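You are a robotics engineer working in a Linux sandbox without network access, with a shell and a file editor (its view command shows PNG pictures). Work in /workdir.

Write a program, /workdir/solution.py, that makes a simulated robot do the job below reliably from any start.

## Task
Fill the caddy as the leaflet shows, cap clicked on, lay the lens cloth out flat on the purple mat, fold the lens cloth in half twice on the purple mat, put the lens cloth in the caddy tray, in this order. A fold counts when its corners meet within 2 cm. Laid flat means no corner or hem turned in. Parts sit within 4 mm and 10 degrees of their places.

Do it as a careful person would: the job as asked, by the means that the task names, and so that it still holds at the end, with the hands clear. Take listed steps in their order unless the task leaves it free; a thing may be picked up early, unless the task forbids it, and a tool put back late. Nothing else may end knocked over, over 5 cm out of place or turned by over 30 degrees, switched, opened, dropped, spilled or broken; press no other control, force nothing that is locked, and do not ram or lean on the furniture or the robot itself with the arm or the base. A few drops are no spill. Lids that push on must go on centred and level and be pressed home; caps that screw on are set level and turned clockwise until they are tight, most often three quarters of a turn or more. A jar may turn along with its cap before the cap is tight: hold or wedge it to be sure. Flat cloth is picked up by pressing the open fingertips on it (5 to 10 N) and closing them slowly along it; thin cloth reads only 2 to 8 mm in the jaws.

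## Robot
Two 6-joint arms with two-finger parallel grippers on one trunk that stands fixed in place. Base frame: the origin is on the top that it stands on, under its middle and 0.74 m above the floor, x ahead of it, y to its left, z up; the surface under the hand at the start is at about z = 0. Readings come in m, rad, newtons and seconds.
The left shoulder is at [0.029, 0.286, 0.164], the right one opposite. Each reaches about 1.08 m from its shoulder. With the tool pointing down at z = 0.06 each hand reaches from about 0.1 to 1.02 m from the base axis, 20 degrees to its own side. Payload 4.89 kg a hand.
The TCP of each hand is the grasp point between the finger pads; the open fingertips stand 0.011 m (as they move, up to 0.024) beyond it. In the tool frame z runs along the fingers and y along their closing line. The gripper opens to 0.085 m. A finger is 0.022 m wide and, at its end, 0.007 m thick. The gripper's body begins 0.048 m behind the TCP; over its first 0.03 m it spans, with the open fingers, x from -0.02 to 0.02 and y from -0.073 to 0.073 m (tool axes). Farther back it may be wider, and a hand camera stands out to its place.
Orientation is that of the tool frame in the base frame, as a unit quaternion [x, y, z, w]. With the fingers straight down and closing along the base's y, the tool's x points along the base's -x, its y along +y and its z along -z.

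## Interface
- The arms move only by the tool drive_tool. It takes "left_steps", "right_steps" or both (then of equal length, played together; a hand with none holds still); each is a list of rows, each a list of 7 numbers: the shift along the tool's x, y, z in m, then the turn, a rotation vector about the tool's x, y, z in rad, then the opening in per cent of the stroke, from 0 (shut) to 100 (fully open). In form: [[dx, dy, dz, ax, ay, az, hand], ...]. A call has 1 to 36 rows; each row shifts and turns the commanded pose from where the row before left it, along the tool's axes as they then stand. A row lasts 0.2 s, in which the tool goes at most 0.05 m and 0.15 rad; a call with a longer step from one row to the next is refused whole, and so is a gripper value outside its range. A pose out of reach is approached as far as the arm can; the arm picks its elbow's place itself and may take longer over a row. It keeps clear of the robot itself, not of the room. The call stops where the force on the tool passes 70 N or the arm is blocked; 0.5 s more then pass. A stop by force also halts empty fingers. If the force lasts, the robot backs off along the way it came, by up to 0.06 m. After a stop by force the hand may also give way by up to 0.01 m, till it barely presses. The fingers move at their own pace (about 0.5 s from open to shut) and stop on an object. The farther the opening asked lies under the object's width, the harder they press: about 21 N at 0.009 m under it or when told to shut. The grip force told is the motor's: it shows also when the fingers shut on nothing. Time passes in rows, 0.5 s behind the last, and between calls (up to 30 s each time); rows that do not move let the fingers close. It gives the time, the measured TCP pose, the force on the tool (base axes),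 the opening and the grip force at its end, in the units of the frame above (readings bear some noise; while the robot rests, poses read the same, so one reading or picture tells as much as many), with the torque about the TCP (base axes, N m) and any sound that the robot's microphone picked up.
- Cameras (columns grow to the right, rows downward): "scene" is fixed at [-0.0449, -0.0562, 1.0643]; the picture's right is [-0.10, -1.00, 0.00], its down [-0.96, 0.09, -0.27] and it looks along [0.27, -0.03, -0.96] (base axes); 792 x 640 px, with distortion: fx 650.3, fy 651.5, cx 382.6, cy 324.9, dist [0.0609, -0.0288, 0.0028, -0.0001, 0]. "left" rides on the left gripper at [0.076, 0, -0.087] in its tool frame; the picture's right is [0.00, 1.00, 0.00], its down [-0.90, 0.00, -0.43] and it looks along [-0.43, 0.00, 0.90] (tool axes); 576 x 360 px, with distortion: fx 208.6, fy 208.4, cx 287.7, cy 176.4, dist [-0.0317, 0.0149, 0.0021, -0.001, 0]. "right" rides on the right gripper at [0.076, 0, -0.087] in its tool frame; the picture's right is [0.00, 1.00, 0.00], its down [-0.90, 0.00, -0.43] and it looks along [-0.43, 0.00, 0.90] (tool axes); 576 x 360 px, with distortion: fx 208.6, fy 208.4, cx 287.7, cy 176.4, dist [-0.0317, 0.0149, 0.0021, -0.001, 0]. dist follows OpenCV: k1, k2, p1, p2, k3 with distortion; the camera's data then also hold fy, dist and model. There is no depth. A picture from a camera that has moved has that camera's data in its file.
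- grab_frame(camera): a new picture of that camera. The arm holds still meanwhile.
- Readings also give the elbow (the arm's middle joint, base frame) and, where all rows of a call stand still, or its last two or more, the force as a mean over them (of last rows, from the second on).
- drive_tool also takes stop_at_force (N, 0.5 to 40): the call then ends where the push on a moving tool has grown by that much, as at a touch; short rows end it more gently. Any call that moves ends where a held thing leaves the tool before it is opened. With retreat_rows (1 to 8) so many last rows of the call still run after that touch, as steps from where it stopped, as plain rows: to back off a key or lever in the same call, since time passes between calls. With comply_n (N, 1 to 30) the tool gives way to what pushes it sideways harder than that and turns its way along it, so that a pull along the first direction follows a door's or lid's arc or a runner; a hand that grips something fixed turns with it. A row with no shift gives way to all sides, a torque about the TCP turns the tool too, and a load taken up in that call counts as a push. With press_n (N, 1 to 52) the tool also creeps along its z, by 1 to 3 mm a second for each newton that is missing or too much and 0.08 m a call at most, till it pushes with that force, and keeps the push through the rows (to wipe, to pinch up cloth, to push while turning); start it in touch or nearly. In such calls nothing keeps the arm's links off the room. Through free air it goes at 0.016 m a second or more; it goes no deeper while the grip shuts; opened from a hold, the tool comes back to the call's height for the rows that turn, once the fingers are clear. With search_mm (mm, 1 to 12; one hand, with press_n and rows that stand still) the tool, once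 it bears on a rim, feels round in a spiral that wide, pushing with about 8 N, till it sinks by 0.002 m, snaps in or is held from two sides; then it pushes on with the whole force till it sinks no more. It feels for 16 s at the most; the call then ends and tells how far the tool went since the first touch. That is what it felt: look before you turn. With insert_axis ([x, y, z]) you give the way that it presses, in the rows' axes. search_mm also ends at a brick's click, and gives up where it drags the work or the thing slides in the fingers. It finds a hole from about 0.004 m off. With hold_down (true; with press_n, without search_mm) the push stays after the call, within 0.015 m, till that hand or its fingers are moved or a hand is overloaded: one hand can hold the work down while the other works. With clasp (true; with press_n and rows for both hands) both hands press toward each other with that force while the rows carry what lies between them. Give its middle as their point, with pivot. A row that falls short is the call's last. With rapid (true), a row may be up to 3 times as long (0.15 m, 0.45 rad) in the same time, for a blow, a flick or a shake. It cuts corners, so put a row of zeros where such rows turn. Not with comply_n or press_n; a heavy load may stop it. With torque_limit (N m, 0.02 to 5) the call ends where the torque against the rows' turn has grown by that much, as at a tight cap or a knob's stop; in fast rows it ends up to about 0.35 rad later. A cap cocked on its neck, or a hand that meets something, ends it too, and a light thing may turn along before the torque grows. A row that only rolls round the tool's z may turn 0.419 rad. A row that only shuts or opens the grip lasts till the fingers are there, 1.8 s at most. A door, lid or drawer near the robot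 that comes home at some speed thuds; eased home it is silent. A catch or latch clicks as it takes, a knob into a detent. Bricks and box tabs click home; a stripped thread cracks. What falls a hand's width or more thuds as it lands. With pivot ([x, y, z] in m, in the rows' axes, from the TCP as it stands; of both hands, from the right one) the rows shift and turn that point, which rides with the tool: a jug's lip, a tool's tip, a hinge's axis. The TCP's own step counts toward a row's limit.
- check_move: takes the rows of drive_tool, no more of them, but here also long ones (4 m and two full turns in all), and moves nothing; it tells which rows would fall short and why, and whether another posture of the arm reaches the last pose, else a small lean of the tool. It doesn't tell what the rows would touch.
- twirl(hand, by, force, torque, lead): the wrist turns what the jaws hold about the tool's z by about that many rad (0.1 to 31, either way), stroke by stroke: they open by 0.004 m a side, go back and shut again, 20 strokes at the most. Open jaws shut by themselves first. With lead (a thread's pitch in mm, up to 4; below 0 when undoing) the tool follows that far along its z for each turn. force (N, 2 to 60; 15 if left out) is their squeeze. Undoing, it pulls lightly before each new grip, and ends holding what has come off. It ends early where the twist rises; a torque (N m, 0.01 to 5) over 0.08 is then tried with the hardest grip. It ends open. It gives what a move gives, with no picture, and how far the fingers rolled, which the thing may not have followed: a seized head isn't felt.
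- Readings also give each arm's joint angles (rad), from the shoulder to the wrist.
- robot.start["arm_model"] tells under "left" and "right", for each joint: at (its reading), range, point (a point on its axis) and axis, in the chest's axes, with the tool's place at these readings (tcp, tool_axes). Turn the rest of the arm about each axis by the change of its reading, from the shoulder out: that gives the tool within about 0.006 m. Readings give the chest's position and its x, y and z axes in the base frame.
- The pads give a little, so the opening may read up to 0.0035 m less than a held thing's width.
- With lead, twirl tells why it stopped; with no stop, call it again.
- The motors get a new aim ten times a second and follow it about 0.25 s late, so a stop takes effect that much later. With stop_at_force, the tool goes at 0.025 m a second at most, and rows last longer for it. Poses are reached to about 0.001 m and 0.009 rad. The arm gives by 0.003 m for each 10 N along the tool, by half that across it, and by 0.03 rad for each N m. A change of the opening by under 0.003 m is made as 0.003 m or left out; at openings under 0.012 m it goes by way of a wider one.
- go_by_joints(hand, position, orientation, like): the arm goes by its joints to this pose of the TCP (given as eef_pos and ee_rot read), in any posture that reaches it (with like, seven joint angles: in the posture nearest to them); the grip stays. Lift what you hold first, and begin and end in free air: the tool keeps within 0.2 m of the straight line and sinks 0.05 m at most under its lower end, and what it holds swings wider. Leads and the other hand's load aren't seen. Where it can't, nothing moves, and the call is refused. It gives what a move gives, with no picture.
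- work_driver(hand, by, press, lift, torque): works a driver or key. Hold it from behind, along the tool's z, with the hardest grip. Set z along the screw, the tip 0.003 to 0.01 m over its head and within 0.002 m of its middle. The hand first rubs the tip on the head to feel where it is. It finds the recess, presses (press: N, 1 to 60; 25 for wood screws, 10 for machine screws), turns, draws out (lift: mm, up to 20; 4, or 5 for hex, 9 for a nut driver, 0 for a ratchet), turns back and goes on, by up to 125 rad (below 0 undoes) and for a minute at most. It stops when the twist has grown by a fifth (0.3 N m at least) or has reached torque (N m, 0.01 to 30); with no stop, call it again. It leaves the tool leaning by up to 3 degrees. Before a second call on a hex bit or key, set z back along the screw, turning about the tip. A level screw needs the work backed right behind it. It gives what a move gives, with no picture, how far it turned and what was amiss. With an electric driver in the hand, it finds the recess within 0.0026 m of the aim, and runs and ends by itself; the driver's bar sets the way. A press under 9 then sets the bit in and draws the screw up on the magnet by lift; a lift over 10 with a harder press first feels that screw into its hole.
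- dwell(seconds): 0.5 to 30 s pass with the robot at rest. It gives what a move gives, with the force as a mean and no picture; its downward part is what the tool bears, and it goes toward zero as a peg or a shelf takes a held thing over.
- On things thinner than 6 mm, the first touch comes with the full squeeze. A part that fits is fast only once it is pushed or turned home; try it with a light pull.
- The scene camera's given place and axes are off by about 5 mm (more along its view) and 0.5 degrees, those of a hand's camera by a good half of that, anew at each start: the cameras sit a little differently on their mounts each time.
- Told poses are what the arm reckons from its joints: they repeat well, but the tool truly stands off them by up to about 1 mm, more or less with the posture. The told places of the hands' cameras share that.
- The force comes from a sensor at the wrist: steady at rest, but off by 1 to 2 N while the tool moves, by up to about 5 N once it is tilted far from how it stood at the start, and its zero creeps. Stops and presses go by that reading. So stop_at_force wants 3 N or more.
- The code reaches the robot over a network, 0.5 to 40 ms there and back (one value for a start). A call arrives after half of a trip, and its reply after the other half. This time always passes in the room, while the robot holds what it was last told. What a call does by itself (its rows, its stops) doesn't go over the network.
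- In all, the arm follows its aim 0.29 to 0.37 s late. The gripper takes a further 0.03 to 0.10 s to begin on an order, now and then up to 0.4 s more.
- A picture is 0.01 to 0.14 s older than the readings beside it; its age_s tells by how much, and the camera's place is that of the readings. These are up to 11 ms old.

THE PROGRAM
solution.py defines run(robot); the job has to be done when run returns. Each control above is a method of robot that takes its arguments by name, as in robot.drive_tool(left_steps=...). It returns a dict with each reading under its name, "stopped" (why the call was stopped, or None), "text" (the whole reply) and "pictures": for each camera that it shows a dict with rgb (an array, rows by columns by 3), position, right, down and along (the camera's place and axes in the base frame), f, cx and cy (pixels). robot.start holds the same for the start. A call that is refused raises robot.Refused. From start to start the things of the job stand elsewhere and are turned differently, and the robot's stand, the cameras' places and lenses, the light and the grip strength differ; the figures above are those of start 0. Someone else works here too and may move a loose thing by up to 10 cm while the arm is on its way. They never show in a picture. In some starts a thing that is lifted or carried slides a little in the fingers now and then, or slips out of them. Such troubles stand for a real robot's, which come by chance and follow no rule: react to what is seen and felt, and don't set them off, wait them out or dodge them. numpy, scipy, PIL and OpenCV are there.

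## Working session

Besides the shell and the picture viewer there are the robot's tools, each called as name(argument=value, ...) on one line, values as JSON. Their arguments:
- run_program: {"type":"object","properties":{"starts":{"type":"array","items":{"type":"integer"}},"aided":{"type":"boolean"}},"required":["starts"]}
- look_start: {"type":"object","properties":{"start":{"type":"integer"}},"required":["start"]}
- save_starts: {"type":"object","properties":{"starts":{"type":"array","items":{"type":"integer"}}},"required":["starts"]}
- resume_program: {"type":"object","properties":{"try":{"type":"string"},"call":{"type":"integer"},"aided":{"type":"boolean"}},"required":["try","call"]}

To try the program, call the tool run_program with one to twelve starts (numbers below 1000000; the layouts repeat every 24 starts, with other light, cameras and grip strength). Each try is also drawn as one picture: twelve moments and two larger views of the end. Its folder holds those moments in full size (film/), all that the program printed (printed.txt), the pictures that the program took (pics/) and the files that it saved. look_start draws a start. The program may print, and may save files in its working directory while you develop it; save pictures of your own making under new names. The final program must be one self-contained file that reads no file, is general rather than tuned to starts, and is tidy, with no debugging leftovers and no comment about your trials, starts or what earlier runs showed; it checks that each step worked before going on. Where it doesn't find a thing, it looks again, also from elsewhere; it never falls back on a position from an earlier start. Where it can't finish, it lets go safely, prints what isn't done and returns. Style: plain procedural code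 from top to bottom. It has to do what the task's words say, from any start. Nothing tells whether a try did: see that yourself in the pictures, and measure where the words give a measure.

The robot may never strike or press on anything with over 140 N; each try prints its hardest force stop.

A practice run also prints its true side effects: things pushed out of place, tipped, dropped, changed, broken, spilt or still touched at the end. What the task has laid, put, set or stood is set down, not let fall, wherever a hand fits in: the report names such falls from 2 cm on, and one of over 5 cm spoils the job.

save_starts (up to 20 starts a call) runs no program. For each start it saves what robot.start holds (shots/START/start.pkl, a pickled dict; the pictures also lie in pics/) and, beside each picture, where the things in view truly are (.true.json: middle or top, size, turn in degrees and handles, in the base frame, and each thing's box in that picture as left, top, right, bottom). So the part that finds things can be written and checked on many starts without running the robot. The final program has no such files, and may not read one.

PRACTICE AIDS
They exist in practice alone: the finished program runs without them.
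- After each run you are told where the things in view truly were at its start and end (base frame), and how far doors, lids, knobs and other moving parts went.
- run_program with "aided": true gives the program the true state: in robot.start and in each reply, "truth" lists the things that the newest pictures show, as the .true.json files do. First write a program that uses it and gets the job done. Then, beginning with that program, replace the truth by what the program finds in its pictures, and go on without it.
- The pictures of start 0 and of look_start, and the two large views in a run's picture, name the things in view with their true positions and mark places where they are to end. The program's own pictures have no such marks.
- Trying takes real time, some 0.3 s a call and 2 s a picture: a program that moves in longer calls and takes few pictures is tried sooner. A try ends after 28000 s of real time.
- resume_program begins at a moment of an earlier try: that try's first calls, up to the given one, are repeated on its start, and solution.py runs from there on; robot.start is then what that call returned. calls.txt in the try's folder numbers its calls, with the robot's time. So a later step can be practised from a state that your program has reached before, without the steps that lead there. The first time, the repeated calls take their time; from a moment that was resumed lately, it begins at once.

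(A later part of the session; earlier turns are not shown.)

```bash
cd /workdir && cat src/cloth.py
```

```text
# ---------------------------------------------------------------- seeing the cloth

SIDE_SEEN = 0.266       # between neighbouring corners of the flat cloth's outline, which rounds them a little
DIAGONAL_SEEN = 0.376
FLAT_AREA = 0.0725
STEP = 0.002            # spacing of the points of an outline


def cloth_outline(pic, z=0.004):
    """The cloth's outline in plan, anticlockwise and evenly spaced, or None."""
    grid = plan_grid(on_mat(-0.08, 0.0), (0.42, 0.5), 0.001)
    mask = largest(from_above(pic, cv2.GaussianBlur(yellow(pic), (0, 0), 0.7), grid, z) > 0.5)
    if mask.sum() < 2000:
        return None
    line = ndimage.gaussian_filter1d(outline_of(mask, grid), 1.5, axis=0, mode="wrap")
    line = line if area_of(line) > 0 else line[::-1]
    run = np.append(0, np.cumsum(np.linalg.norm(np.diff(line, axis=0, append=line[:1]), axis=1)))
    even = np.arange(0, run[-1], STEP)
    return np.stack([np.interp(even, run[:-1], line[:, k], period=run[-1]) for k in (0, 1)], -1)


def area_of(line):
    following = np.roll(line, -1, 0)
    return float(np.sum(line[:, 0] * following[:, 1] - line[:, 1] * following[:, 0]) / 2)


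def tips_of(line):
    """The outline's convex corners: their indices and inner angles."""
    back, ahead = (np.roll(line, k * 15, 0) - np.roll(line, k * 3, 0) for k in (1, -1))
    angle = (np.arctan2(back[:, 1], back[:, 0]) - np.arctan2(ahead[:, 1], ahead[:, 0])) % (2 * np.pi)
    a, b = np.roll(line, 10, 0) - line, np.roll(line, -10, 0) - line
    sharp = (np.arctan2(a[:, 1], a[:, 0]) - np.arctan2(b[:, 1], b[:, 0])) % (2 * np.pi)
    peaks = np.flatnonzero((sharp == ndimage.minimum_filter1d(sharp, 21, mode="wrap")) & (sharp < 2.6))
    return {i: angle[i] for i in peaks}


def corners_of(line):
    """The corners of a box-like outline: near right, far right, far left, near left."""
    turn = wrap(4 * np.radians(cv2.minAreaRect(line.astype(np.float32))[2])) / 4
    return np.array([line[np.argmax(line @ way(turn + k))] for k in np.radians([-135, -45, 45, 135])])


def inside(line, points):
    contour = line.astype(np.float32)
    return np.array([cv2.pointPolygonTest(contour, (float(x), float(y)), False) > 0 for x, y in points])


def crossing(line, a, b):
    """Where the straight line from a to b meets the outline at its two ends."""
    u = unit(b - a)
    s = (line[np.abs((line - a) @ across(u)) < 0.015] - a) @ u
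    return [a + u * np.median(s[half]) for half in (s < np.mean(s), s >= np.mean(s))]


def spans_of(line, corners, shares):
    """The outline's widths from the side between the first two corners to the opposite one, at these shares of its length."""
    first, second, third, fourth = corners
    return [dist(*crossing(line, first + t * (second - first), fourth + t * (third - fourth))) for t in shares]


def stand_by(hand):
    return pose([*on_mat(0.08, 0.38 * SIDE[hand]), 0.3], -1.57 if hand == "left" else 0.0)


def raised(hand, z):
    return at_height(here(hand), max(z, here(hand)[2]))


def view_from(stand):
    """A picture by the right hand, the left one standing by; arms that hinder each other part sideways first."""
    for _ in range(3):
        drive({"left": [raised("left", 0.16), stand_by("left"), stand_by("left")],
               "right": [raised("right", 0.16), at_height(stand, max(0.16, stand[2])), stand]}, grip=STROKE)
        if dist(here("right")[:3], stand[:3]) < 0.02:
            break
        for h in HANDS:
            q = here(h)
            go(h, pose(q[:3] + at(0.03 * unit(q[:2] - here(OTHER[h])[:2]) + [0.0, 0.05 * SIDE[h]], 0.02), q[3]))
    return look("right")


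def view_cloth():
    """The cloth's outline as seen from above the mat."""
    S["tag"] = "view_cloth"
    S["above"] = view_from(pose([*on_mat(-0.01, 0.0), 0.36], 0.0))
    line = cloth_outline(S["above"])
    debug_view(line)
    return line


def find_heap():
    """The cloth's outline from close above it, wherever on the table it lies."""
    park("left")
    for dx, dy, z, heading in ((-0.1, 0.17, 0.25, 2.3), (0.0, 0.0, 0.36, 0.0), (0.1, 0.25, 0.36, 0.0), (0.1, -0.25, 0.36, 0.0)):
        travel("right", pose([*on_mat(dx, dy), z], heading), 0.2, grip=STROKE)
        line = cloth_outline(look("right"), 0.012)
        if line is None:
            continue
        for heading in (2.6, 1.6, 0.0):
            above = pose([*(line.mean(0) + [0.06, -0.01] if heading else line.mean(0) + [0.03, 0.0]), 0.2], heading)
            if not shortfall({"right": route_to("right", above, 0.2)}):
                travel("right", above, 0.2)
                closer = cloth_outline(look("right"), 0.012)
                return line if closer is None else closer
        return line
    raise Trouble("the lens cloth was not found")


# ---------------------------------------------------------------- holding the cloth

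TOUCH = 0.026           # height of the TCP when the shut fingertips touch the mat
PINCH = 0.04            # opening from which the fingers gather a ridge of cloth


def has_cloth(hand):
    return width(hand) > 0.0008


def clears(q, opening):
    """Whether the hand at this pose clears the caddy's rim and the parts."""
    fingers = placed(q[[0, 1, 3]], list(product((-0.015, 0.015), np.linspace(-1, 1, 9) * (opening / 2 + 0.016))))
    return hand_clearance(q, opening) > 0.006 and not np.any(within(S["caddy"], CADDY_SIZE, fingers) & ~over_tray(fingers))


def has_room(q, opening):
    """Whether the hand at this pose is clear, with its camera over the mat."""
    return clears(q, opening) and over_mat(q[:2] - 0.1 * way(q[3]), -0.05)


def approach(goals):
    return {h: [raised(h, 0.14), at_height(q, 0.14), q] for h, q in goals.items()}


def come_over(goals, opening):
    drive({h: route[:2] for h, route in approach(goals).items()}, grip=opening)


def press_down(hands, newtons=6):
    """Let the fingertips sink till they bear on what is under them."""
    for _ in range(3):
        still(hands, {h: [S["grip"][h]] * 4 for h in hands}, press_n=newtons)
        if all(force(h)[2] > newtons / 2 for h in hands):
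            return


def pinch(goals, opening=PINCH, tries=3):
    """Press the open fingertips on the cloth and shut them; a hand that stays empty tries again, wider."""
    for _ in range(tries):
        hands = list(goals)
        drive({h: [at_height(q, q[2] + 0.03), at_height(q, q[2] + 0.004)] for h, q in goals.items()}, grip=opening)
        press_down(hands)
        still(hands, [0.0] * 2, press_n=6)
        drive({h: [shifted(h, [0, 0, 0.02])] for h in hands}, hold=1)
        say("pinch")
        goals = {h: q for h, q in goals.items() if not has_cloth(h)}
        if not goals:
            return True
        opening += 0.008
    return False


def release(hands):
    """Open the fingers and rise."""
    still(hands, [0.03] * 2)
    drive({h: [shifted(h, [0, 0, 0.008])] for h in hands})
    drive({h: [shifted(h, [0, 0, 0.03]), at_height(here(h), 0.14)] for h in hands}, grip=0.04)


def move_pair(*stands, **options):
    """Lead both hands through the stands; if the cloth leaves one of them, they still go on to the last."""
    reply = drive({h: [stand[h] for stand in stands] for h in HANDS}, **options)
    if "left the tool" in (reply["stopped"] or "") and "stop_at_force" not in options:
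        reply = drive({h: [stands[-1][h]] for h in HANDS}, **options)
    return reply


def lift_off():
    move_pair({h: shifted(h, [0, 0, 0.008]) for h in HANDS}, {h: shifted(h, [0, 0, 0.05]) for h in HANDS})


def play(tracks, openings, **options):
    """Lead the hands through their poses, one to a row, while the fingers follow the openings."""
    S["grip"].update({h: openings[-1] for h in tracks})
    return note(S["robot"].drive_tool(**{h + "_steps": rows_between(h, t, openings) for h, t in tracks.items()}, **options))


def on_fingertip(point, heading, inward, lean, opening, offset):
    """The pose, fingers leaning inward, that has this point at the fingertips, offset inward from their middle."""
    q = pose(point, heading, lean * inward)
    q[:3] -= offset * np.append(np.cos(lean) * inward, np.sin(lean)) + (0.024 - 1.5 * opening ** 2) * axes_of(q)[:, 2]
    return q


def on_outer_finger(point, heading, inward, lean, opening):
    return on_fingertip(point, heading, inward, lean, opening, -opening / 2 - 0.007)


def good_footing(line, xy, heading, opening):
    """Whether both fingertips come down on the cloth, and on one level: the mat's edge is a step."""
    marks = [placed(np.array([*xy, heading]), [[s, side * (opening / 2 + t)] for s in (-0.009, -0.003, 0.003, 0.009) for t in (0.0, 0.005)])
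             for side in (-1, 1)]
    return (all(inside(line, mark).mean() >= 0.6 for mark in marks)
            and all(len({over_mat(mark, margin).any() for mark in marks}) == 1 for margin in (-0.003, 0.003)))


def beside_tip(line, tip, sense):
    """A pinch on the edge that leaves this tip in the given sense, as near to the tip as there is footing."""
    for run in range(14, 40, 2):
        a, b = (line[(tip + sense * k) % len(line)] for k in (run - 11, run + 13))
        inward = sense * across(unit(b - a))
        for depth in (0.007, 0.012):
            spot = (a + b) / 2 + depth * inward
            if good_footing(line, spot, angle_of(inward), PINCH):
                return pose([*spot, TOUCH], angle_of(-inward))
    return None


def flipped(q, half_turns):
    return q + np.array([0, 0, 0, np.pi * half_turns, 0, 0])


def missed_before(xy):
    return sum(dist(xy, spot) < 0.015 for spot in S["missed"])


# ---------------------------------------------------------------- laying the cloth flat

def draw_tail(pinches):
    """Take the cloth at the first of these pinches that the hand can reach, let it hang, and draw it out over the mat."""
    for q in pinches:
        if abs(roll_of("right", q)) < ROLL_RANGE - 0.1 and clears(q, PINCH) and not shortfall({"right": route_to("right", q, 0.14)}):
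            break
    else:
        return False
    travel("right", at_height(q, 0.14), grip=PINCH)
    if not pinch({"right": q}, tries=2):
        S["missed"].append(q[:2])
        release(["right"])
        return False
    go("right", at_height(here("right"), 0.44))
    go("right", pose([*on_mat(0.0, 0.24), 0.44], 0.0), hold=2)
    go("right", pose([*on_mat(-0.03, -0.13), TOUCH + 0.008], 0.0), step=0.035)
    release(["right"])
    travel("left", stand_by("left"), 0.3)
    S["trail"], S["missed"] = np.array([0.0, 1.0]), []
    return True


def draw_out():
    """Draw the heap out by a pinch beside one of its tips or, failing that, near its middle."""
    for _ in range(6):
        line = find_heap()
        pinches = [(angle, beside_tip(line, tip, sense)) for tip, angle in tips_of(line).items() for sense in (1, -1)]
        pinches += [(6.0, pose([*(line.mean(0) + 0.02 * way(heading)), TOUCH], heading)) for heading in np.arange(4) * np.pi / 4]
        options = [(angle - 8 * q[0] + 3 * missed_before(q[:2]), flipped(q, k)) for angle, q in pinches if q is not None for k in (0, 1)]
        if draw_tail(q for _, q in sorted(options, key=lambda option: option[0])):
            return
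    raise Trouble("the lens cloth could not be picked up")


def unfold():
    """Open the folded cloth by drawing it out by the corner of its top layer alone."""
    line = view_cloth()
    park("left")
    if line is None or not draw_tail([pose([*(corners_of(line)[2] - [0.036, 0.046]), TOUCH + 0.004], 0.0)]):
        draw_out()


def edge_options(line):
    """Pairs of the outline's tips, best first: the more they look like the ends of one hem, the better."""
    tips, options = tips_of(line), []
    for i, first in tips.items():
        for j, second in tips.items():
            length = dist(line[i], line[j])
            arc = np.roll(line, -i, 0)[:(j - i) % len(line) + 1]
            if not 0.17 < length < 0.31 or len(arc) * STEP > 1.6 * length:
                continue
            bulge = np.abs((arc - line[i]) @ across(unit(line[i] - line[j]))).max()
            behind = sorted((line @ S["trail"]).max() - line[[i, j]] @ S["trail"])
            options.append((abs(SIDE_SEEN - length) / 0.02 + bulge / 0.012 + (abs(first - 1.57) + abs(second - 1.57)) / 0.5
                            + behind[0] / 0.015 + behind[1] / 0.15, i, j))
    return sorted(options)


def plan_spread(line):
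    """Pinches for both hands at the ends of an edge, and the sense in which to lay the cloth; or None."""
    plans = []
    for cost, i, j in edge_options(line)[:6]:
        ends = [beside_tip(line, i, 1), beside_tip(line, j, -1)]
        if any(q is None for q in ends) or dist(ends[0][:2], ends[1][:2]) < 0.14:
            continue
        for order, sense in ((ends, -1), (ends[::-1], 1)):
            turn = wrap(angle_of(order[0][:2] - order[1][:2]) - np.pi / 2)
            for flips in ((0, 0), (0, 1), (1, 0), (1, 1)):
                goals = {h: flipped(q, k) for h, q, k in zip(HANDS, order, flips)}
                laid = {h: pose([*on_mat(0.12 * sense, 0.02 + 0.11 * SIDE[h]), TOUCH], q[3] - turn) for h, q in goals.items()}
                roll = max(max(abs(roll_of(h, q) - t * turn) for t in (0, 1)) for h, q in goals.items())
                if (abs(turn) < 1.9 and roll < ROLL_RANGE - 0.15 and wrist_gap(goals) > ARM_GAP
                        and all(clears(q, PINCH) for q in [*goals.values(), *laid.values()])):
                    plans.append((cost + 0.3 * (abs(turn) + sum(flips) + sense) + 3 * sum(missed_before(q[:2]) for q in ends)
                                  + sum(not has_room(q, PINCH) for q in [*goals.values(), *laid.values()]), goals, sense))
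    for cost, goals, sense in sorted(plans, key=lambda plan: plan[0])[:16]:
        if not shortfall(approach(goals)):
            log("plan %.1f" % cost, sense)
            return goals, sense
    return None


def stroke_apart():
    """Open the fingers on the mat so that the outer ones stroke the held corners out flat."""
    press_down(HANDS, 3)
    openings = [0.012, 0.012, *np.linspace(0.016, 0.056, 11), *[0.056] * 4]
    strokes = [0.012, 0.013, *np.linspace(0.018, 0.062, 11), *np.linspace(0.065, 0.074, 4)]
    tracks = {}
    for h in HANDS:
        q, inward = here(h), -SIDE[h] * way(S["mat"][2] + np.pi / 2)
        tracks[h] = [on_outer_finger(at(q[:2] - stroke * inward, q[2] - 0.024), q[3], inward, 0.0, opening)
                     for stroke, opening in zip(strokes, openings)]
    play(tracks, openings[:1] + openings[:-1], press_n=6)
    say("stroked")
    lift_off()


def spread(goals, sense):
    """Lift the cloth by the ends of an edge, draw it taut, and lay it down trailing over the mat."""
    come_over(goals, PINCH)
    if not pinch(goals):
        S["missed"] += [q[:2] for h, q in goals.items() if not has_cloth(h)]
        drive({h: [shifted(h, [0, 0, -0.015])] for h in HANDS})
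        return release(HANDS)
    a, b = here("left")[:2], here("right")[:2]
    span, turn = dist(a, b), wrap(angle_of(a - b) - np.pi / 2)
    headings = {h: here(h)[3] - turn for h in HANDS}

    def stand(middle, z, span, turn=S["mat"][2]):
        return {h: pose([*(middle + SIDE[h] * span / 2 * way(np.pi / 2 + turn)), z], headings[h] + turn) for h in HANDS}

    start, over = on_mat(-0.16 * sense, 0.02), ((a + b) / 2 + on_mat(0.0, 0.02)) / 2
    move_pair(stand(over, 0.2, span, turn * 0.8), stand((over + start) / 2, 0.33, span - 0.005, turn * 0.4),
              stand(start, 0.33, span - 0.01), hold=2)
    say("taut", move_pair(stand(start, 0.33, 0.4), step=0.004, stop_at_force=3.0))
    span = dist(here("left")[:2], here("right")[:2]) - 0.007 if all(has_cloth(h) for h in HANDS) else 0.2
    y = max(0.015, span / 2 - 0.11)
    end = on_mat(0.11 * sense, y)
    move_pair(stand(start, 0.33, span))
    move_pair(stand(start, 0.28, span), stand(on_mat(0.06 * sense, y), 0.075, span), stand(end, 0.055, span), step=0.025)
    move_pair(stand(end, 0.047, span), stand(end, TOUCH + 0.003, max(span - 0.02, 0.14)), step=0.008)
    stroke_apart()
    S["trail"], S["missed"] = np.array([-sense, 0.0]), []


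def draw_along(goals, shifts, newtons, step):
    """Press the fingertips on the cloth and draw them along it; tells whether the arms reach."""
    ends = {h: q + np.pad(shifts[h], (0, 4)) for h, q in goals.items()}
    if (min(wrist_gap(goals), wrist_gap(ends)) < ARM_GAP or not all(clears(q, 0.03) for q in [*goals.values(), *ends.values()])
            or shortfall({h: route + [ends[h]] for h, route in approach(goals).items()})):
        return False
    come_over(goals, 0.03)
    move_pair({h: at_height(q, q[2] + 0.003) for h, q in goals.items()})
    press_down(HANDS, newtons)
    move_pair({h: shifted(h, [*shifts[h], 0.0]) for h in HANDS}, step=step, press_n=newtons)
    lift_off()
    say("drawn")
    return True


def leaning_on(spot, heading, toward, lean):
    """The pose, fingers leaning toward that side, at which the lower corners of their tips touch the spot."""
    return pose([*(spot + (0.011 * np.cos(lean) - 0.023 * np.sin(lean)) * toward), TOUCH + 0.002], heading, lean * toward)


def slides_for(line, length, earlier):
    """Ways to slide the cloth along the mat, best first: the direction, the two leading corners and their shifts."""
    c, slides = corners_of(line), []
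    for k, limit in enumerate((0.15, 0.157, 0.17, 0.157)):
        ahead = way(S["mat"][2] + (k - 1) * np.pi / 2)
        first, second = np.roll(c, -k, 0)[:2]
        middle = (first + second) / 2
        aside = (middle - on_mat(0.0, 0.01)) @ across(ahead)
        room = min(length, limit - (middle - S["mat"][:2]) @ ahead)
        middle = middle + room * ahead + (np.clip(aside, -0.018, 0.018) - aside) * across(ahead)
        shifts = [middle - 0.139 * across(ahead) - first, middle + 0.139 * across(ahead) - second]
        spans = spans_of(line, np.roll(c, -k, 0), (0.15, 0.5, 0.85))
        if room > 0.012 and max(np.linalg.norm(shifts, axis=1)) < 0.13:
            repeats = sum(abs(ahead @ trail) for trail in earlier[-3:])
            slides.append((np.mean(spans) + min(spans) - 0.3 * room + 0.004 * repeats, ahead, [first, second], shifts))
    return [slide[1:] for slide in sorted(slides, key=lambda slide: slide[0])]


def smooth(line, earlier):
    """Slide the cloth by two corners while drawing them apart, which unrolls its hems and irons out its ridges."""
    variant = np.random.RandomState(int(1e7 * abs(S["mat"][2])) + S["robot"].calls).randint(4)
    inset = (0.04, 0.027)[variant % 2]
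    length = 0.028 if variant > 1 and area_of(line) > 0.945 * FLAT_AREA else 0.07
    for ahead, corners, shifts in slides_for(line, length, earlier):
        heading = angle_of(across(ahead))
        heading += np.pi * (way(heading) @ [1.0, -1.0] < 0)
        outward = [-across(ahead), across(ahead)]
        for lean, ends in product((0.25, 0.12, 0.0), ((0, 1), (1, 0))):
            goals = {h: leaning_on(corners[k] - inset * ahead - 0.02 * outward[k], heading, outward[k], lean) for h, k in zip(HANDS, ends)}
            if goals["left"][1] > goals["right"][1] - 0.1 and draw_along(goals, {h: shifts[k] for h, k in zip(HANDS, ends)}, 5, 0.01):
                log("smooth", np.round(ahead), lean, ends, np.round(1000 * np.array(shifts)).ravel(), "VAR", inset, length)
                S["trail"] = -ahead
                return True
    return False


def lacks_of(c):
    """By how much each pair of corners lies closer together than on the flat cloth."""
    return [(DIAGONAL_SEEN if j == i + 2 else SIDE_SEEN) - dist(c[i], c[j]) for i in range(4) for j in range(i + 1, 4)]


def bluntness(line, corner):
    """How far the outline stays from the point where the two hems at this corner would meet."""
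    i = np.argmin(np.linalg.norm(line - corner, axis=1))
    hems = [line[(i + sense * np.arange(9, 26)) % len(line)] for sense in (1, -1)]
    normals = [np.linalg.svd(hem - hem.mean(0))[2][1] for hem in hems]
    point = np.linalg.lstsq(normals, [n @ hem.mean(0) for n, hem in zip(normals, hems)], rcond=None)[0]
    return np.linalg.norm(line - point, axis=1).min()


def lies_flat(line):
    c = corners_of(line)
    return (area_of(line) > 0.99 * FLAT_AREA and max(lacks_of(c)) < 0.007 and over_mat(c).all()
            and max(bluntness(line, corner) for corner in c) < 0.01)


def far_corner_heights(line):
    """How high the tips of the two far corners stand, from their shift between the view from above and a slanting one."""
    S["tag"] = "far"
    pic = view_from(pose([*on_mat(-0.02, 0.02), 0.17], 0.0, (0.55, 0.0)))
    slanted, c, heights = cloth_outline(pic), corners_of(line), []
    for k in (1, 2):
        tip = slanted[np.argmax(slanted @ (c[k] - c[k - 2]))]
        slants = [(c[k] - p["position"][:2]) / p["position"][2] for p in (S["above"], pic)]
        change = slants[1] - slants[0]
        heights.append(0.004 + (tip - c[k]) @ change / (change @ change))
    say("far"); log("HEIGHTS", np.round(1000 * np.array(heights), 1))
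    return np.array(heights)


def gains(shortages):
    """Whether smoothing is still worth while, by the share of the area that was missing after each stroke."""
    return shortages[-1] < 0.26 and len(shortages) < 12 and (len(shortages) < 5 or shortages[-1] < max(0.03, 0.75 * shortages[-5]))


def lay_flat():
    """Spread and smooth the cloth till its outline is the whole square and its far corners lie down; gives that outline."""
    shortages, trails, idle, bearable = [], [], 0, 0.0115
    for _ in range(80):
        line = view_cloth()
        if line is None or over_mat(line).mean() < 0.4 or idle > 2:
            draw_out()
            shortages, trails, idle = [], [], 0
            continue
        debug_time()
        shortages.append(1.0 - area_of(line) / FLAT_AREA)
        if lies_flat(line):
            heights = far_corner_heights(line)
            if heights.max() < bearable:
                return line
            bearable += 0.002
            S["trail"] = np.array([0.0, np.sign(heights[1] - heights[0])])      # take it up by the side with the curled corner
        elif gains(shortages) and smooth(line, trails):
            trails.append(S["trail"])
            continue
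        plan = plan_spread(line)
        if plan:
            spread(*plan)
        shortages, trails, idle = [], [], 3 if not plan else idle + 1 if S["missed"] else 0
    raise Trouble("the lens cloth could not be laid flat")
```

```bash
cd /workdir && cat src/motion.py src/cam.py src/dbg.py src/exp.py
```

```text
from itertools import product

import cv2
import numpy as np
from scipy import ndimage
from scipy.optimize import least_squares
from scipy.spatial.transform import Rotation

HANDS = ("left", "right")
OTHER = {"left": "right", "right": "left"}
SIDE = {"left": 1.0, "right": -1.0}
STROKE = 0.085
ARM_OFFSET = 0.134      # the tool stands this far beside the plane of the arm
ARM_GAP = 0.09          # the middles of the two wrists' links need this much room
ROLL_RANGE = 2.98
DOWN = np.diag([-1.0, 1.0, -1.0])

S = {}                  # the robot, its last readings and what is known of the room


class Trouble(Exception):
    """A step could not be done."""


# ---------------------------------------------------------------- geometry

def unit(v):
    v = np.asarray(v, float)
    return v / max(np.linalg.norm(v), 1e-12)


def wrap(a):
    return (a + np.pi) % (2 * np.pi) - np.pi


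def way(angle):
    return np.array([np.cos(angle), np.sin(angle)])


def angle_of(v):
    return float(np.arctan2(v[1], v[0]))


def across(v):
    return np.array([-v[1], v[0]])


def at(xy, z):
    return np.array([xy[0], xy[1], z], float)


def dist(a, b):
    return float(np.linalg.norm(np.asarray(a, float) - np.asarray(b, float)))


def pose(p, heading, lean=(0.0, 0.0)):
    """A tool pose: place, the way the hand camera faces, and the way the fingers lean (rad)."""
    return np.array([p[0], p[1], p[2], heading, lean[0], lean[1]], float)


def axes_of(q):
    tilt = Rotation.from_rotvec([q[5], -q[4], 0.0])
    return (tilt * Rotation.from_rotvec([0.0, 0.0, q[3]])).as_matrix() @ DOWN


def arm_bearing(hand, p):
    d = np.asarray(p[:2]) - S["base"][hand]
    return angle_of(d) + SIDE[hand] * np.arcsin(min(1.0, ARM_OFFSET / np.linalg.norm(d)))


def unwound(hand, q):
    """The same pose, its heading within the half turn either side of the arm's bearing."""
    q = np.array(q, float)
    bearing = arm_bearing(hand, q[:3] - 0.242 * axes_of(q)[:, 2])
    q[3] = bearing + wrap(q[3] - bearing)
    return q


def roll_of(hand, q):
    return wrap(q[3] - arm_bearing(hand, q[:3] - 0.242 * axes_of(q)[:, 2]))


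def wrist_points(hand, q):
    """Points along the hand and the links of its wrist."""
    along = axes_of(q)[:, 2]
    centre = q[:3] - 0.242 * along
    normal = at(across(way(arm_bearing(hand, centre))), 0.0)
    knuckle = centre + 0.1 * unit(np.cross(normal, along))
    chain = [q[:3] - 0.06 * along, centre, knuckle, knuckle + 0.127 * SIDE[hand] * normal]
    return np.vstack([np.linspace(a, b, 8) for a, b in zip(chain, chain[1:])])


def wrist_gap(goals):
    left, right = (wrist_points(h, goals[h]) for h in HANDS)
    return np.linalg.norm(left[:, None] - right, axis=-1).min()


# ---------------------------------------------------------------- readings and moves

def note(reply):
    S["last"] = {**S.get("last", {}), **reply}
    S["snapped"] = S.get("snapped", False) or "snap" in reply["text"].partition("heard:")[2]
    return reply


def tool_frame(hand):
    r = S["last"]
    return np.array(r[hand + "_eef_pos"]), Rotation.from_quat(r[hand + "_ee_rot"]).as_matrix()


def here(hand):
    p, m = tool_frame(hand)
    z = m[:, 2]
    lean = unit(z[:2]) * np.arccos(np.clip(-z[2], -1, 1))
    level = Rotation.from_rotvec([-lean[1], lean[0], 0.0]).as_matrix() @ m
    return unwound(hand, pose(p, angle_of(-level[:, 0]), lean))


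def width(hand):
    return S["last"][hand + "_gripper_width"]


def force(hand):
    return np.array(S["last"][hand + "_force"], float)


def rows_between(hand, poses, openings):
    p, m = tool_frame(hand)
    rows = []
    for q, opening in zip(poses, openings):
        n = axes_of(q)
        turn = Rotation.from_matrix(m.T @ n).as_rotvec()
        grip = float(np.clip(100 * opening / STROKE, 0, 100))
        rows.append([float(v) for v in (*(m.T @ (q[:3] - p)), *turn, grip)])
        p, m = q[:3], n
    return rows


def leg_rows(a, b, step):
    turn = np.hypot(b[3] - a[3], dist(a[4:], b[4:]))
    return max(1, int(np.ceil(max(dist(a[:3], b[:3]) / step, turn / min(0.14, step * 6)))))


def drive(routes, step=0.045, grip=None, hold=0, **options):
    """Lead the hands along their lists of poses, leg by leg together, and then stand for some rows."""
    tracks = {h: [here(h)] for h in routes}
    for leg in zip(*routes.values()):
        goals = {h: unwound(h, q) for h, q in zip(routes, leg)}
        n = max(leg_rows(tracks[h][-1], goals[h], step) for h in routes)
        for h in routes:
            tracks[h] += list(np.linspace(tracks[h][-1], goals[h], n + 1)[1:])
    tracks = {h: t[1:] + [t[-1]] * hold for h, t in tracks.items()}
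    for h in routes:
        if grip is not None:
            S["grip"][h] = grip[h] if isinstance(grip, dict) else grip
    total = len(next(iter(tracks.values())))
    reply = None
    for i in range(0, total, 36):
        steps = {h + "_steps": rows_between(h, t[i:i + 36], [S["grip"][h]] * 36) for h, t in tracks.items()}
        reply = note(S["robot"].drive_tool(**steps, **options))
        if reply["stopped"]:
            break
    return reply


def go(hand, *poses, **options):
    return drive({hand: list(poses)}, **options)


def still(hands, openings, **options):
    """Rows that stand still while the fingers follow the openings."""
    steps = {}
    for h in hands:
        own = openings[h] if isinstance(openings, dict) else openings
        steps[h + "_steps"] = [[0.0] * 6 + [float(np.clip(100 * o / STROKE, 0, 100))] for o in own]
        S["grip"][h] = own[-1]
    return note(S["robot"].drive_tool(**steps, **options))


def shifted(hand, d):
    q = here(hand)
    q[:3] += d
    return q


def at_height(q, z):
    q = np.array(q, float)
    q[2] = z
    return q


def shortfall(routes):
    """What the robot says against these routes, or an empty text."""
    steps = {}
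    for h, poses in routes.items():
        track = [here(h)]
        for q in poses:
            track += list(np.linspace(track[-1], unwound(h, q), 1 + min(3, 36 // len(poses)))[1:])
        steps[h + "_steps"] = rows_between(h, track[1:], [S["grip"][h]] * 36)
    text = S["robot"].check_move(**steps)["text"]
    return text if "fall short" in text else ""


def begin(robot):
    S.clear()
    S["robot"] = robot
    note(robot.start)
    S["base"] = {h: np.array([0.06, 0.42 * SIDE[h]]) for h in HANDS}
    S["mount"] = {h: np.zeros(6) for h in HANDS}
    S["gain"], S["parts"], S["feet"], S["done"], S["missed"] = {}, {}, {}, [], []
    S["grip"] = {h: STROKE if width(h) > 0.08 else (0.0 if width(h) < 0.012 else width(h)) for h in HANDS}


def detour(hand, a, b):
    """Poses from a to b that pass in front of the pole and round the arm's own base."""
    a, b = unwound(hand, a), unwound(hand, b)
    for middle, radius in ((S["base"][hand], 0.3), (np.zeros(2), 0.12)):
        run = b[:2] - a[:2]
        t = (middle - a[:2]) @ run / max(run @ run, 1e-9)
        if 0.1 < t < 0.9 and dist(a[:2] + t * run, middle) < radius - 0.01 and np.linalg.norm(run) > 0.1:
            bearings = [angle_of(q[:2] - middle) for q in (a, b)]
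            via = (a + b) / 2
            via[:2] = middle + way(np.mean(bearings)) * np.clip(np.mean([dist(q[:2], middle) for q in (a, b)]), radius + 0.04, 0.42)
            via[3] += wrap((roll_of(hand, a) + roll_of(hand, b)) / 2 - roll_of(hand, via))
            return detour(hand, a, via) + detour(hand, via, b)
    return [b]


def route_to(hand, goal, height):
    """Up to the height, across, and down to the goal."""
    start = here(hand)
    first, last = at_height(start, max(start[2], height)), at_height(goal, max(goal[2], height))
    if dist(start[:2], goal[:2]) < 0.01:
        return [last, goal] if abs(wrap(start[3] - goal[3])) > 0.1 else [goal]
    return [first] * bool(first[2] > start[2] + 0.01) + detour(hand, first, last) + [goal] * bool(last[2] > goal[2])


def travel(hand, goal, height=0.15, **options):
    return go(hand, *route_to(hand, goal, height), **options)


def park(hand):
    """Swing the arm out to its own side, as far as there is room, to leave the table to the other one."""
    goal = pose([-0.1, 0.92 * SIDE[hand], 0.42], 2.1 * SIDE[hand])
    if "mat" not in S or SIDE[hand] * (goal[1] - S["mat"][1]) > 1.05:
        goal = pose([0.48, 0.45 * SIDE[hand], 0.42], 0.2 * SIDE[hand])
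    if dist(here(hand)[:3], goal[:3]) > 0.02:
        travel(hand, goal, 0.3, step=0.049)


def in_reach(hand, xy):
    base = S["base"][hand]
    run = np.asarray(xy[:2]) - base
    past_pole = np.clip(-base @ run / (run @ run), 0, 1)
    return (0.29 < np.linalg.norm(run) < 0.87 and dist(xy[:2], S["base"][OTHER[hand]]) > 0.15
            and np.linalg.norm(base + past_pole * run) > 0.045)



# ---------------------------------------------------------------- cameras

def lens(pic):
    k = np.array([[pic["f"], 0, pic["cx"]], [0, pic.get("fy", pic["f"]), pic["cy"]], [0, 0, 1.0]])
    return k, np.asarray(pic.get("dist", np.zeros(5)), float)


def camera_axes(pic):
    return np.array([pic["right"], pic["down"], pic["along"]], float)


def project(pic, points):
    """Pixels of points in the base frame; far outside the picture for what the camera cannot see."""
    k, (k1, k2, p1, p2, k3) = lens(pic)
    c = (np.asarray(points, float) - pic["position"]) @ camera_axes(pic).T
    depth = np.maximum(c[..., 2], 1e-6)
    x, y = c[..., 0] / depth, c[..., 1] / depth
    r2 = np.minimum(x * x + y * y, 4.0)
    radial = 1 + r2 * (k1 + r2 * (k2 + r2 * k3))
    u = k[0, 0] * (x * radial + 2 * p1 * x * y + p2 * (r2 + 2 * x * x)) + k[0, 2]
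    v = k[1, 1] * (y * radial + p1 * (r2 + 2 * y * y) + 2 * p2 * x * y) + k[1, 2]
    return np.where((r2 < 4.0)[..., None], np.stack([u, v], -1), -1e4)


def rays(pic, pixels):
    k, d = lens(pic)
    pixels = np.asarray(pixels, float).reshape(-1, 1, 2)
    n = cv2.undistortPoints(pixels, k, d).reshape(-1, 2) if len(pixels) else np.zeros((0, 2))
    return np.c_[n, np.ones(len(n))] @ camera_axes(pic)


def sample(image, pixels, outside=0.0):
    uv = np.asarray(pixels, np.float32)
    return cv2.remap(image, uv[..., 0], uv[..., 1], cv2.INTER_LINEAR, borderValue=(outside,) * 4)


def plan_grid(middle, half, cell):
    xs = np.arange(-half[0], half[0], cell) + middle[0]
    ys = np.arange(-half[1], half[1], cell) + middle[1]
    return np.stack(np.meshgrid(xs, ys, indexing="ij"), -1)


def from_above(pic, image, grid, z):
    """The image as it falls on the level z, at the places of the grid."""
    return sample(image, project(pic, np.dstack([grid, np.full(grid.shape[:2], z)])))

import time as _time, pickle as _pickle
_T0 = _time.time()
_N = {'brush': 'dust brush', 'tube': 'swab tube', 'bottle': 'mist bottle', 'cap': 'mist bottle cap'}
_TR = {}
def log(*a):
    with open("log.txt", "a") as f: print(*a, file=f)
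def T(name):
    return _TR.get(_N.get(name, name))
def keep(p, cam, tag, truth=None):
    S["n"] = S.get("n", 0) + 1
    _pickle.dump(({**p, "gain": S["gain"].get(cam, np.ones(3, np.float32)), "mount": S["mount"].get(cam)}, truth, {k: v for k, v in S["last"].items() if k not in ("pictures", "truth", "text", "arm_model")}), open("v%03d_%s_%s.pkl" % (S["n"], cam, tag or ""), "wb"))
def snap(cam, tag=None):
    S["tag"] = tag
    return look(cam) if cam != "scene" else S["robot"].grab_frame(camera=cam)["pictures"][cam]
class _Robot:
    def __init__(self, robot):
        self.r = robot; self.start = robot.start; self.Refused = robot.Refused; self.calls = 0
        for t in robot.start.get("truth", []): _TR[t["name"]] = t
    def __getattr__(self, name):
        def call(**k):
            r = getattr(self.r, name)(**k); self.calls += 1
            for t in r.get("truth", []): _TR[t["name"]] = t
            if name == "grab_frame":
                p = r["pictures"][k["camera"]]
                if k["camera"] not in S["gain"] and k["camera"] != "scene": S["gain"][k["camera"]] = grey_gain(p)
                keep(p, k["camera"], S.pop("tag", None) or __import__("sys")._getframe(3).f_code.co_name, r.get("truth"))
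            elif name == "check_move":
                if "fall short" in r["text"]: log("  check:", r["text"][:150].replace("\n", " "))
            else:
                snd = [l for l in r["text"].split("\n") if "sound" in l.lower() or "heard" in l.lower()]
                if snd or (r.get("stopped") and "stop_at_force" not in k): log("  #%d t=%.0f STOP" % (self.calls, r["time_s"]), str(r.get("stopped"))[:160], snd)
            return r
        return call
def restore():
    S.update(_pickle.loads(__import__("base64").b64decode(_STATE))); S["robot"].calls = _CALL0
def say(tag, r=None):
    _pickle.dump({k: v for k, v in S.items() if k not in ("robot", "last", "views", "n", "cloth", "grip")}, open("state_%d.pkl" % S["robot"].calls, "wb"))
    c = T("lens cloth") if S.get("cloth_log") else None
    f = lambda v: " ".join("%.0f" % (1000 * x) for x in v)
    log("[%s] #%d t=%.0f/%.0f" % (tag, S["robot"].calls, S["last"]["time_s"], _time.time() - _T0), " | ".join("%s %s h%.1f w%.1f" % (h[0], f(here(h)[:3]), here(h)[3], 1000 * width(h)) for h in HANDS if abs(here(h)[1]) < 0.85), ((r or {}).get("stopped") or "")[:70],
        ("C " + ", ".join(f(k) for k in c["own_corners"]) + " open %.2f top %.0f" % (c["lies_open"], 1000 * c["top_z"])) if c else "")
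def debug_part(name, old, place):
    t = T(name)
    if t is None or place is None: return log("part", name, old, place)
    h = [k for k in HANDS if abs(here(k)[1]) < 0.85][0]
    u = way(here(h)[3]); e = place[:2] - t["centre"][:2]
    log("part", name, "survey err", np.round(1000 * (old[:2] - t["centre"][:2]), 1), "close err along %.1f across %.1f" % (1000 * e @ u, 1000 * e @ across(u)), "yaw %.1f" % (np.degrees(place[2]) - t["yaw"]) if name == "brush" else "")


class _Enough(Exception): pass
def debug_view(line):
    say("view")
    if line is not None:
        c = corners_of(line); log("   area %.3f" % (area_of(line) / FLAT_AREA), "lacks", [int(round(1000 * v)) for v in lacks_of(c)], "blunt", [int(1000 * bluntness(line, k)) for k in c])
def debug_time():
    if S["last"]["time_s"] > S.get("limit", 1e9): raise _Enough()
def spread_of():
    c = np.array(T("lens cloth")["own_corners"])[:, :2]
    return 1000 * max(dist(a, b) for a in c for b in c)
def run(robot):
    begin(_Robot(robot))
    S["limit"] = 1050
    try:
        find_mat()
        fill_caddy()
        S["cloth_log"] = True
        stow_cloth()
        print("DONE %.0f" % S["last"]["time_s"])
    except (Trouble, _Enough) as e:
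        log("TROUBLE", e); print("TROUBLE", e)
    say("end")
```

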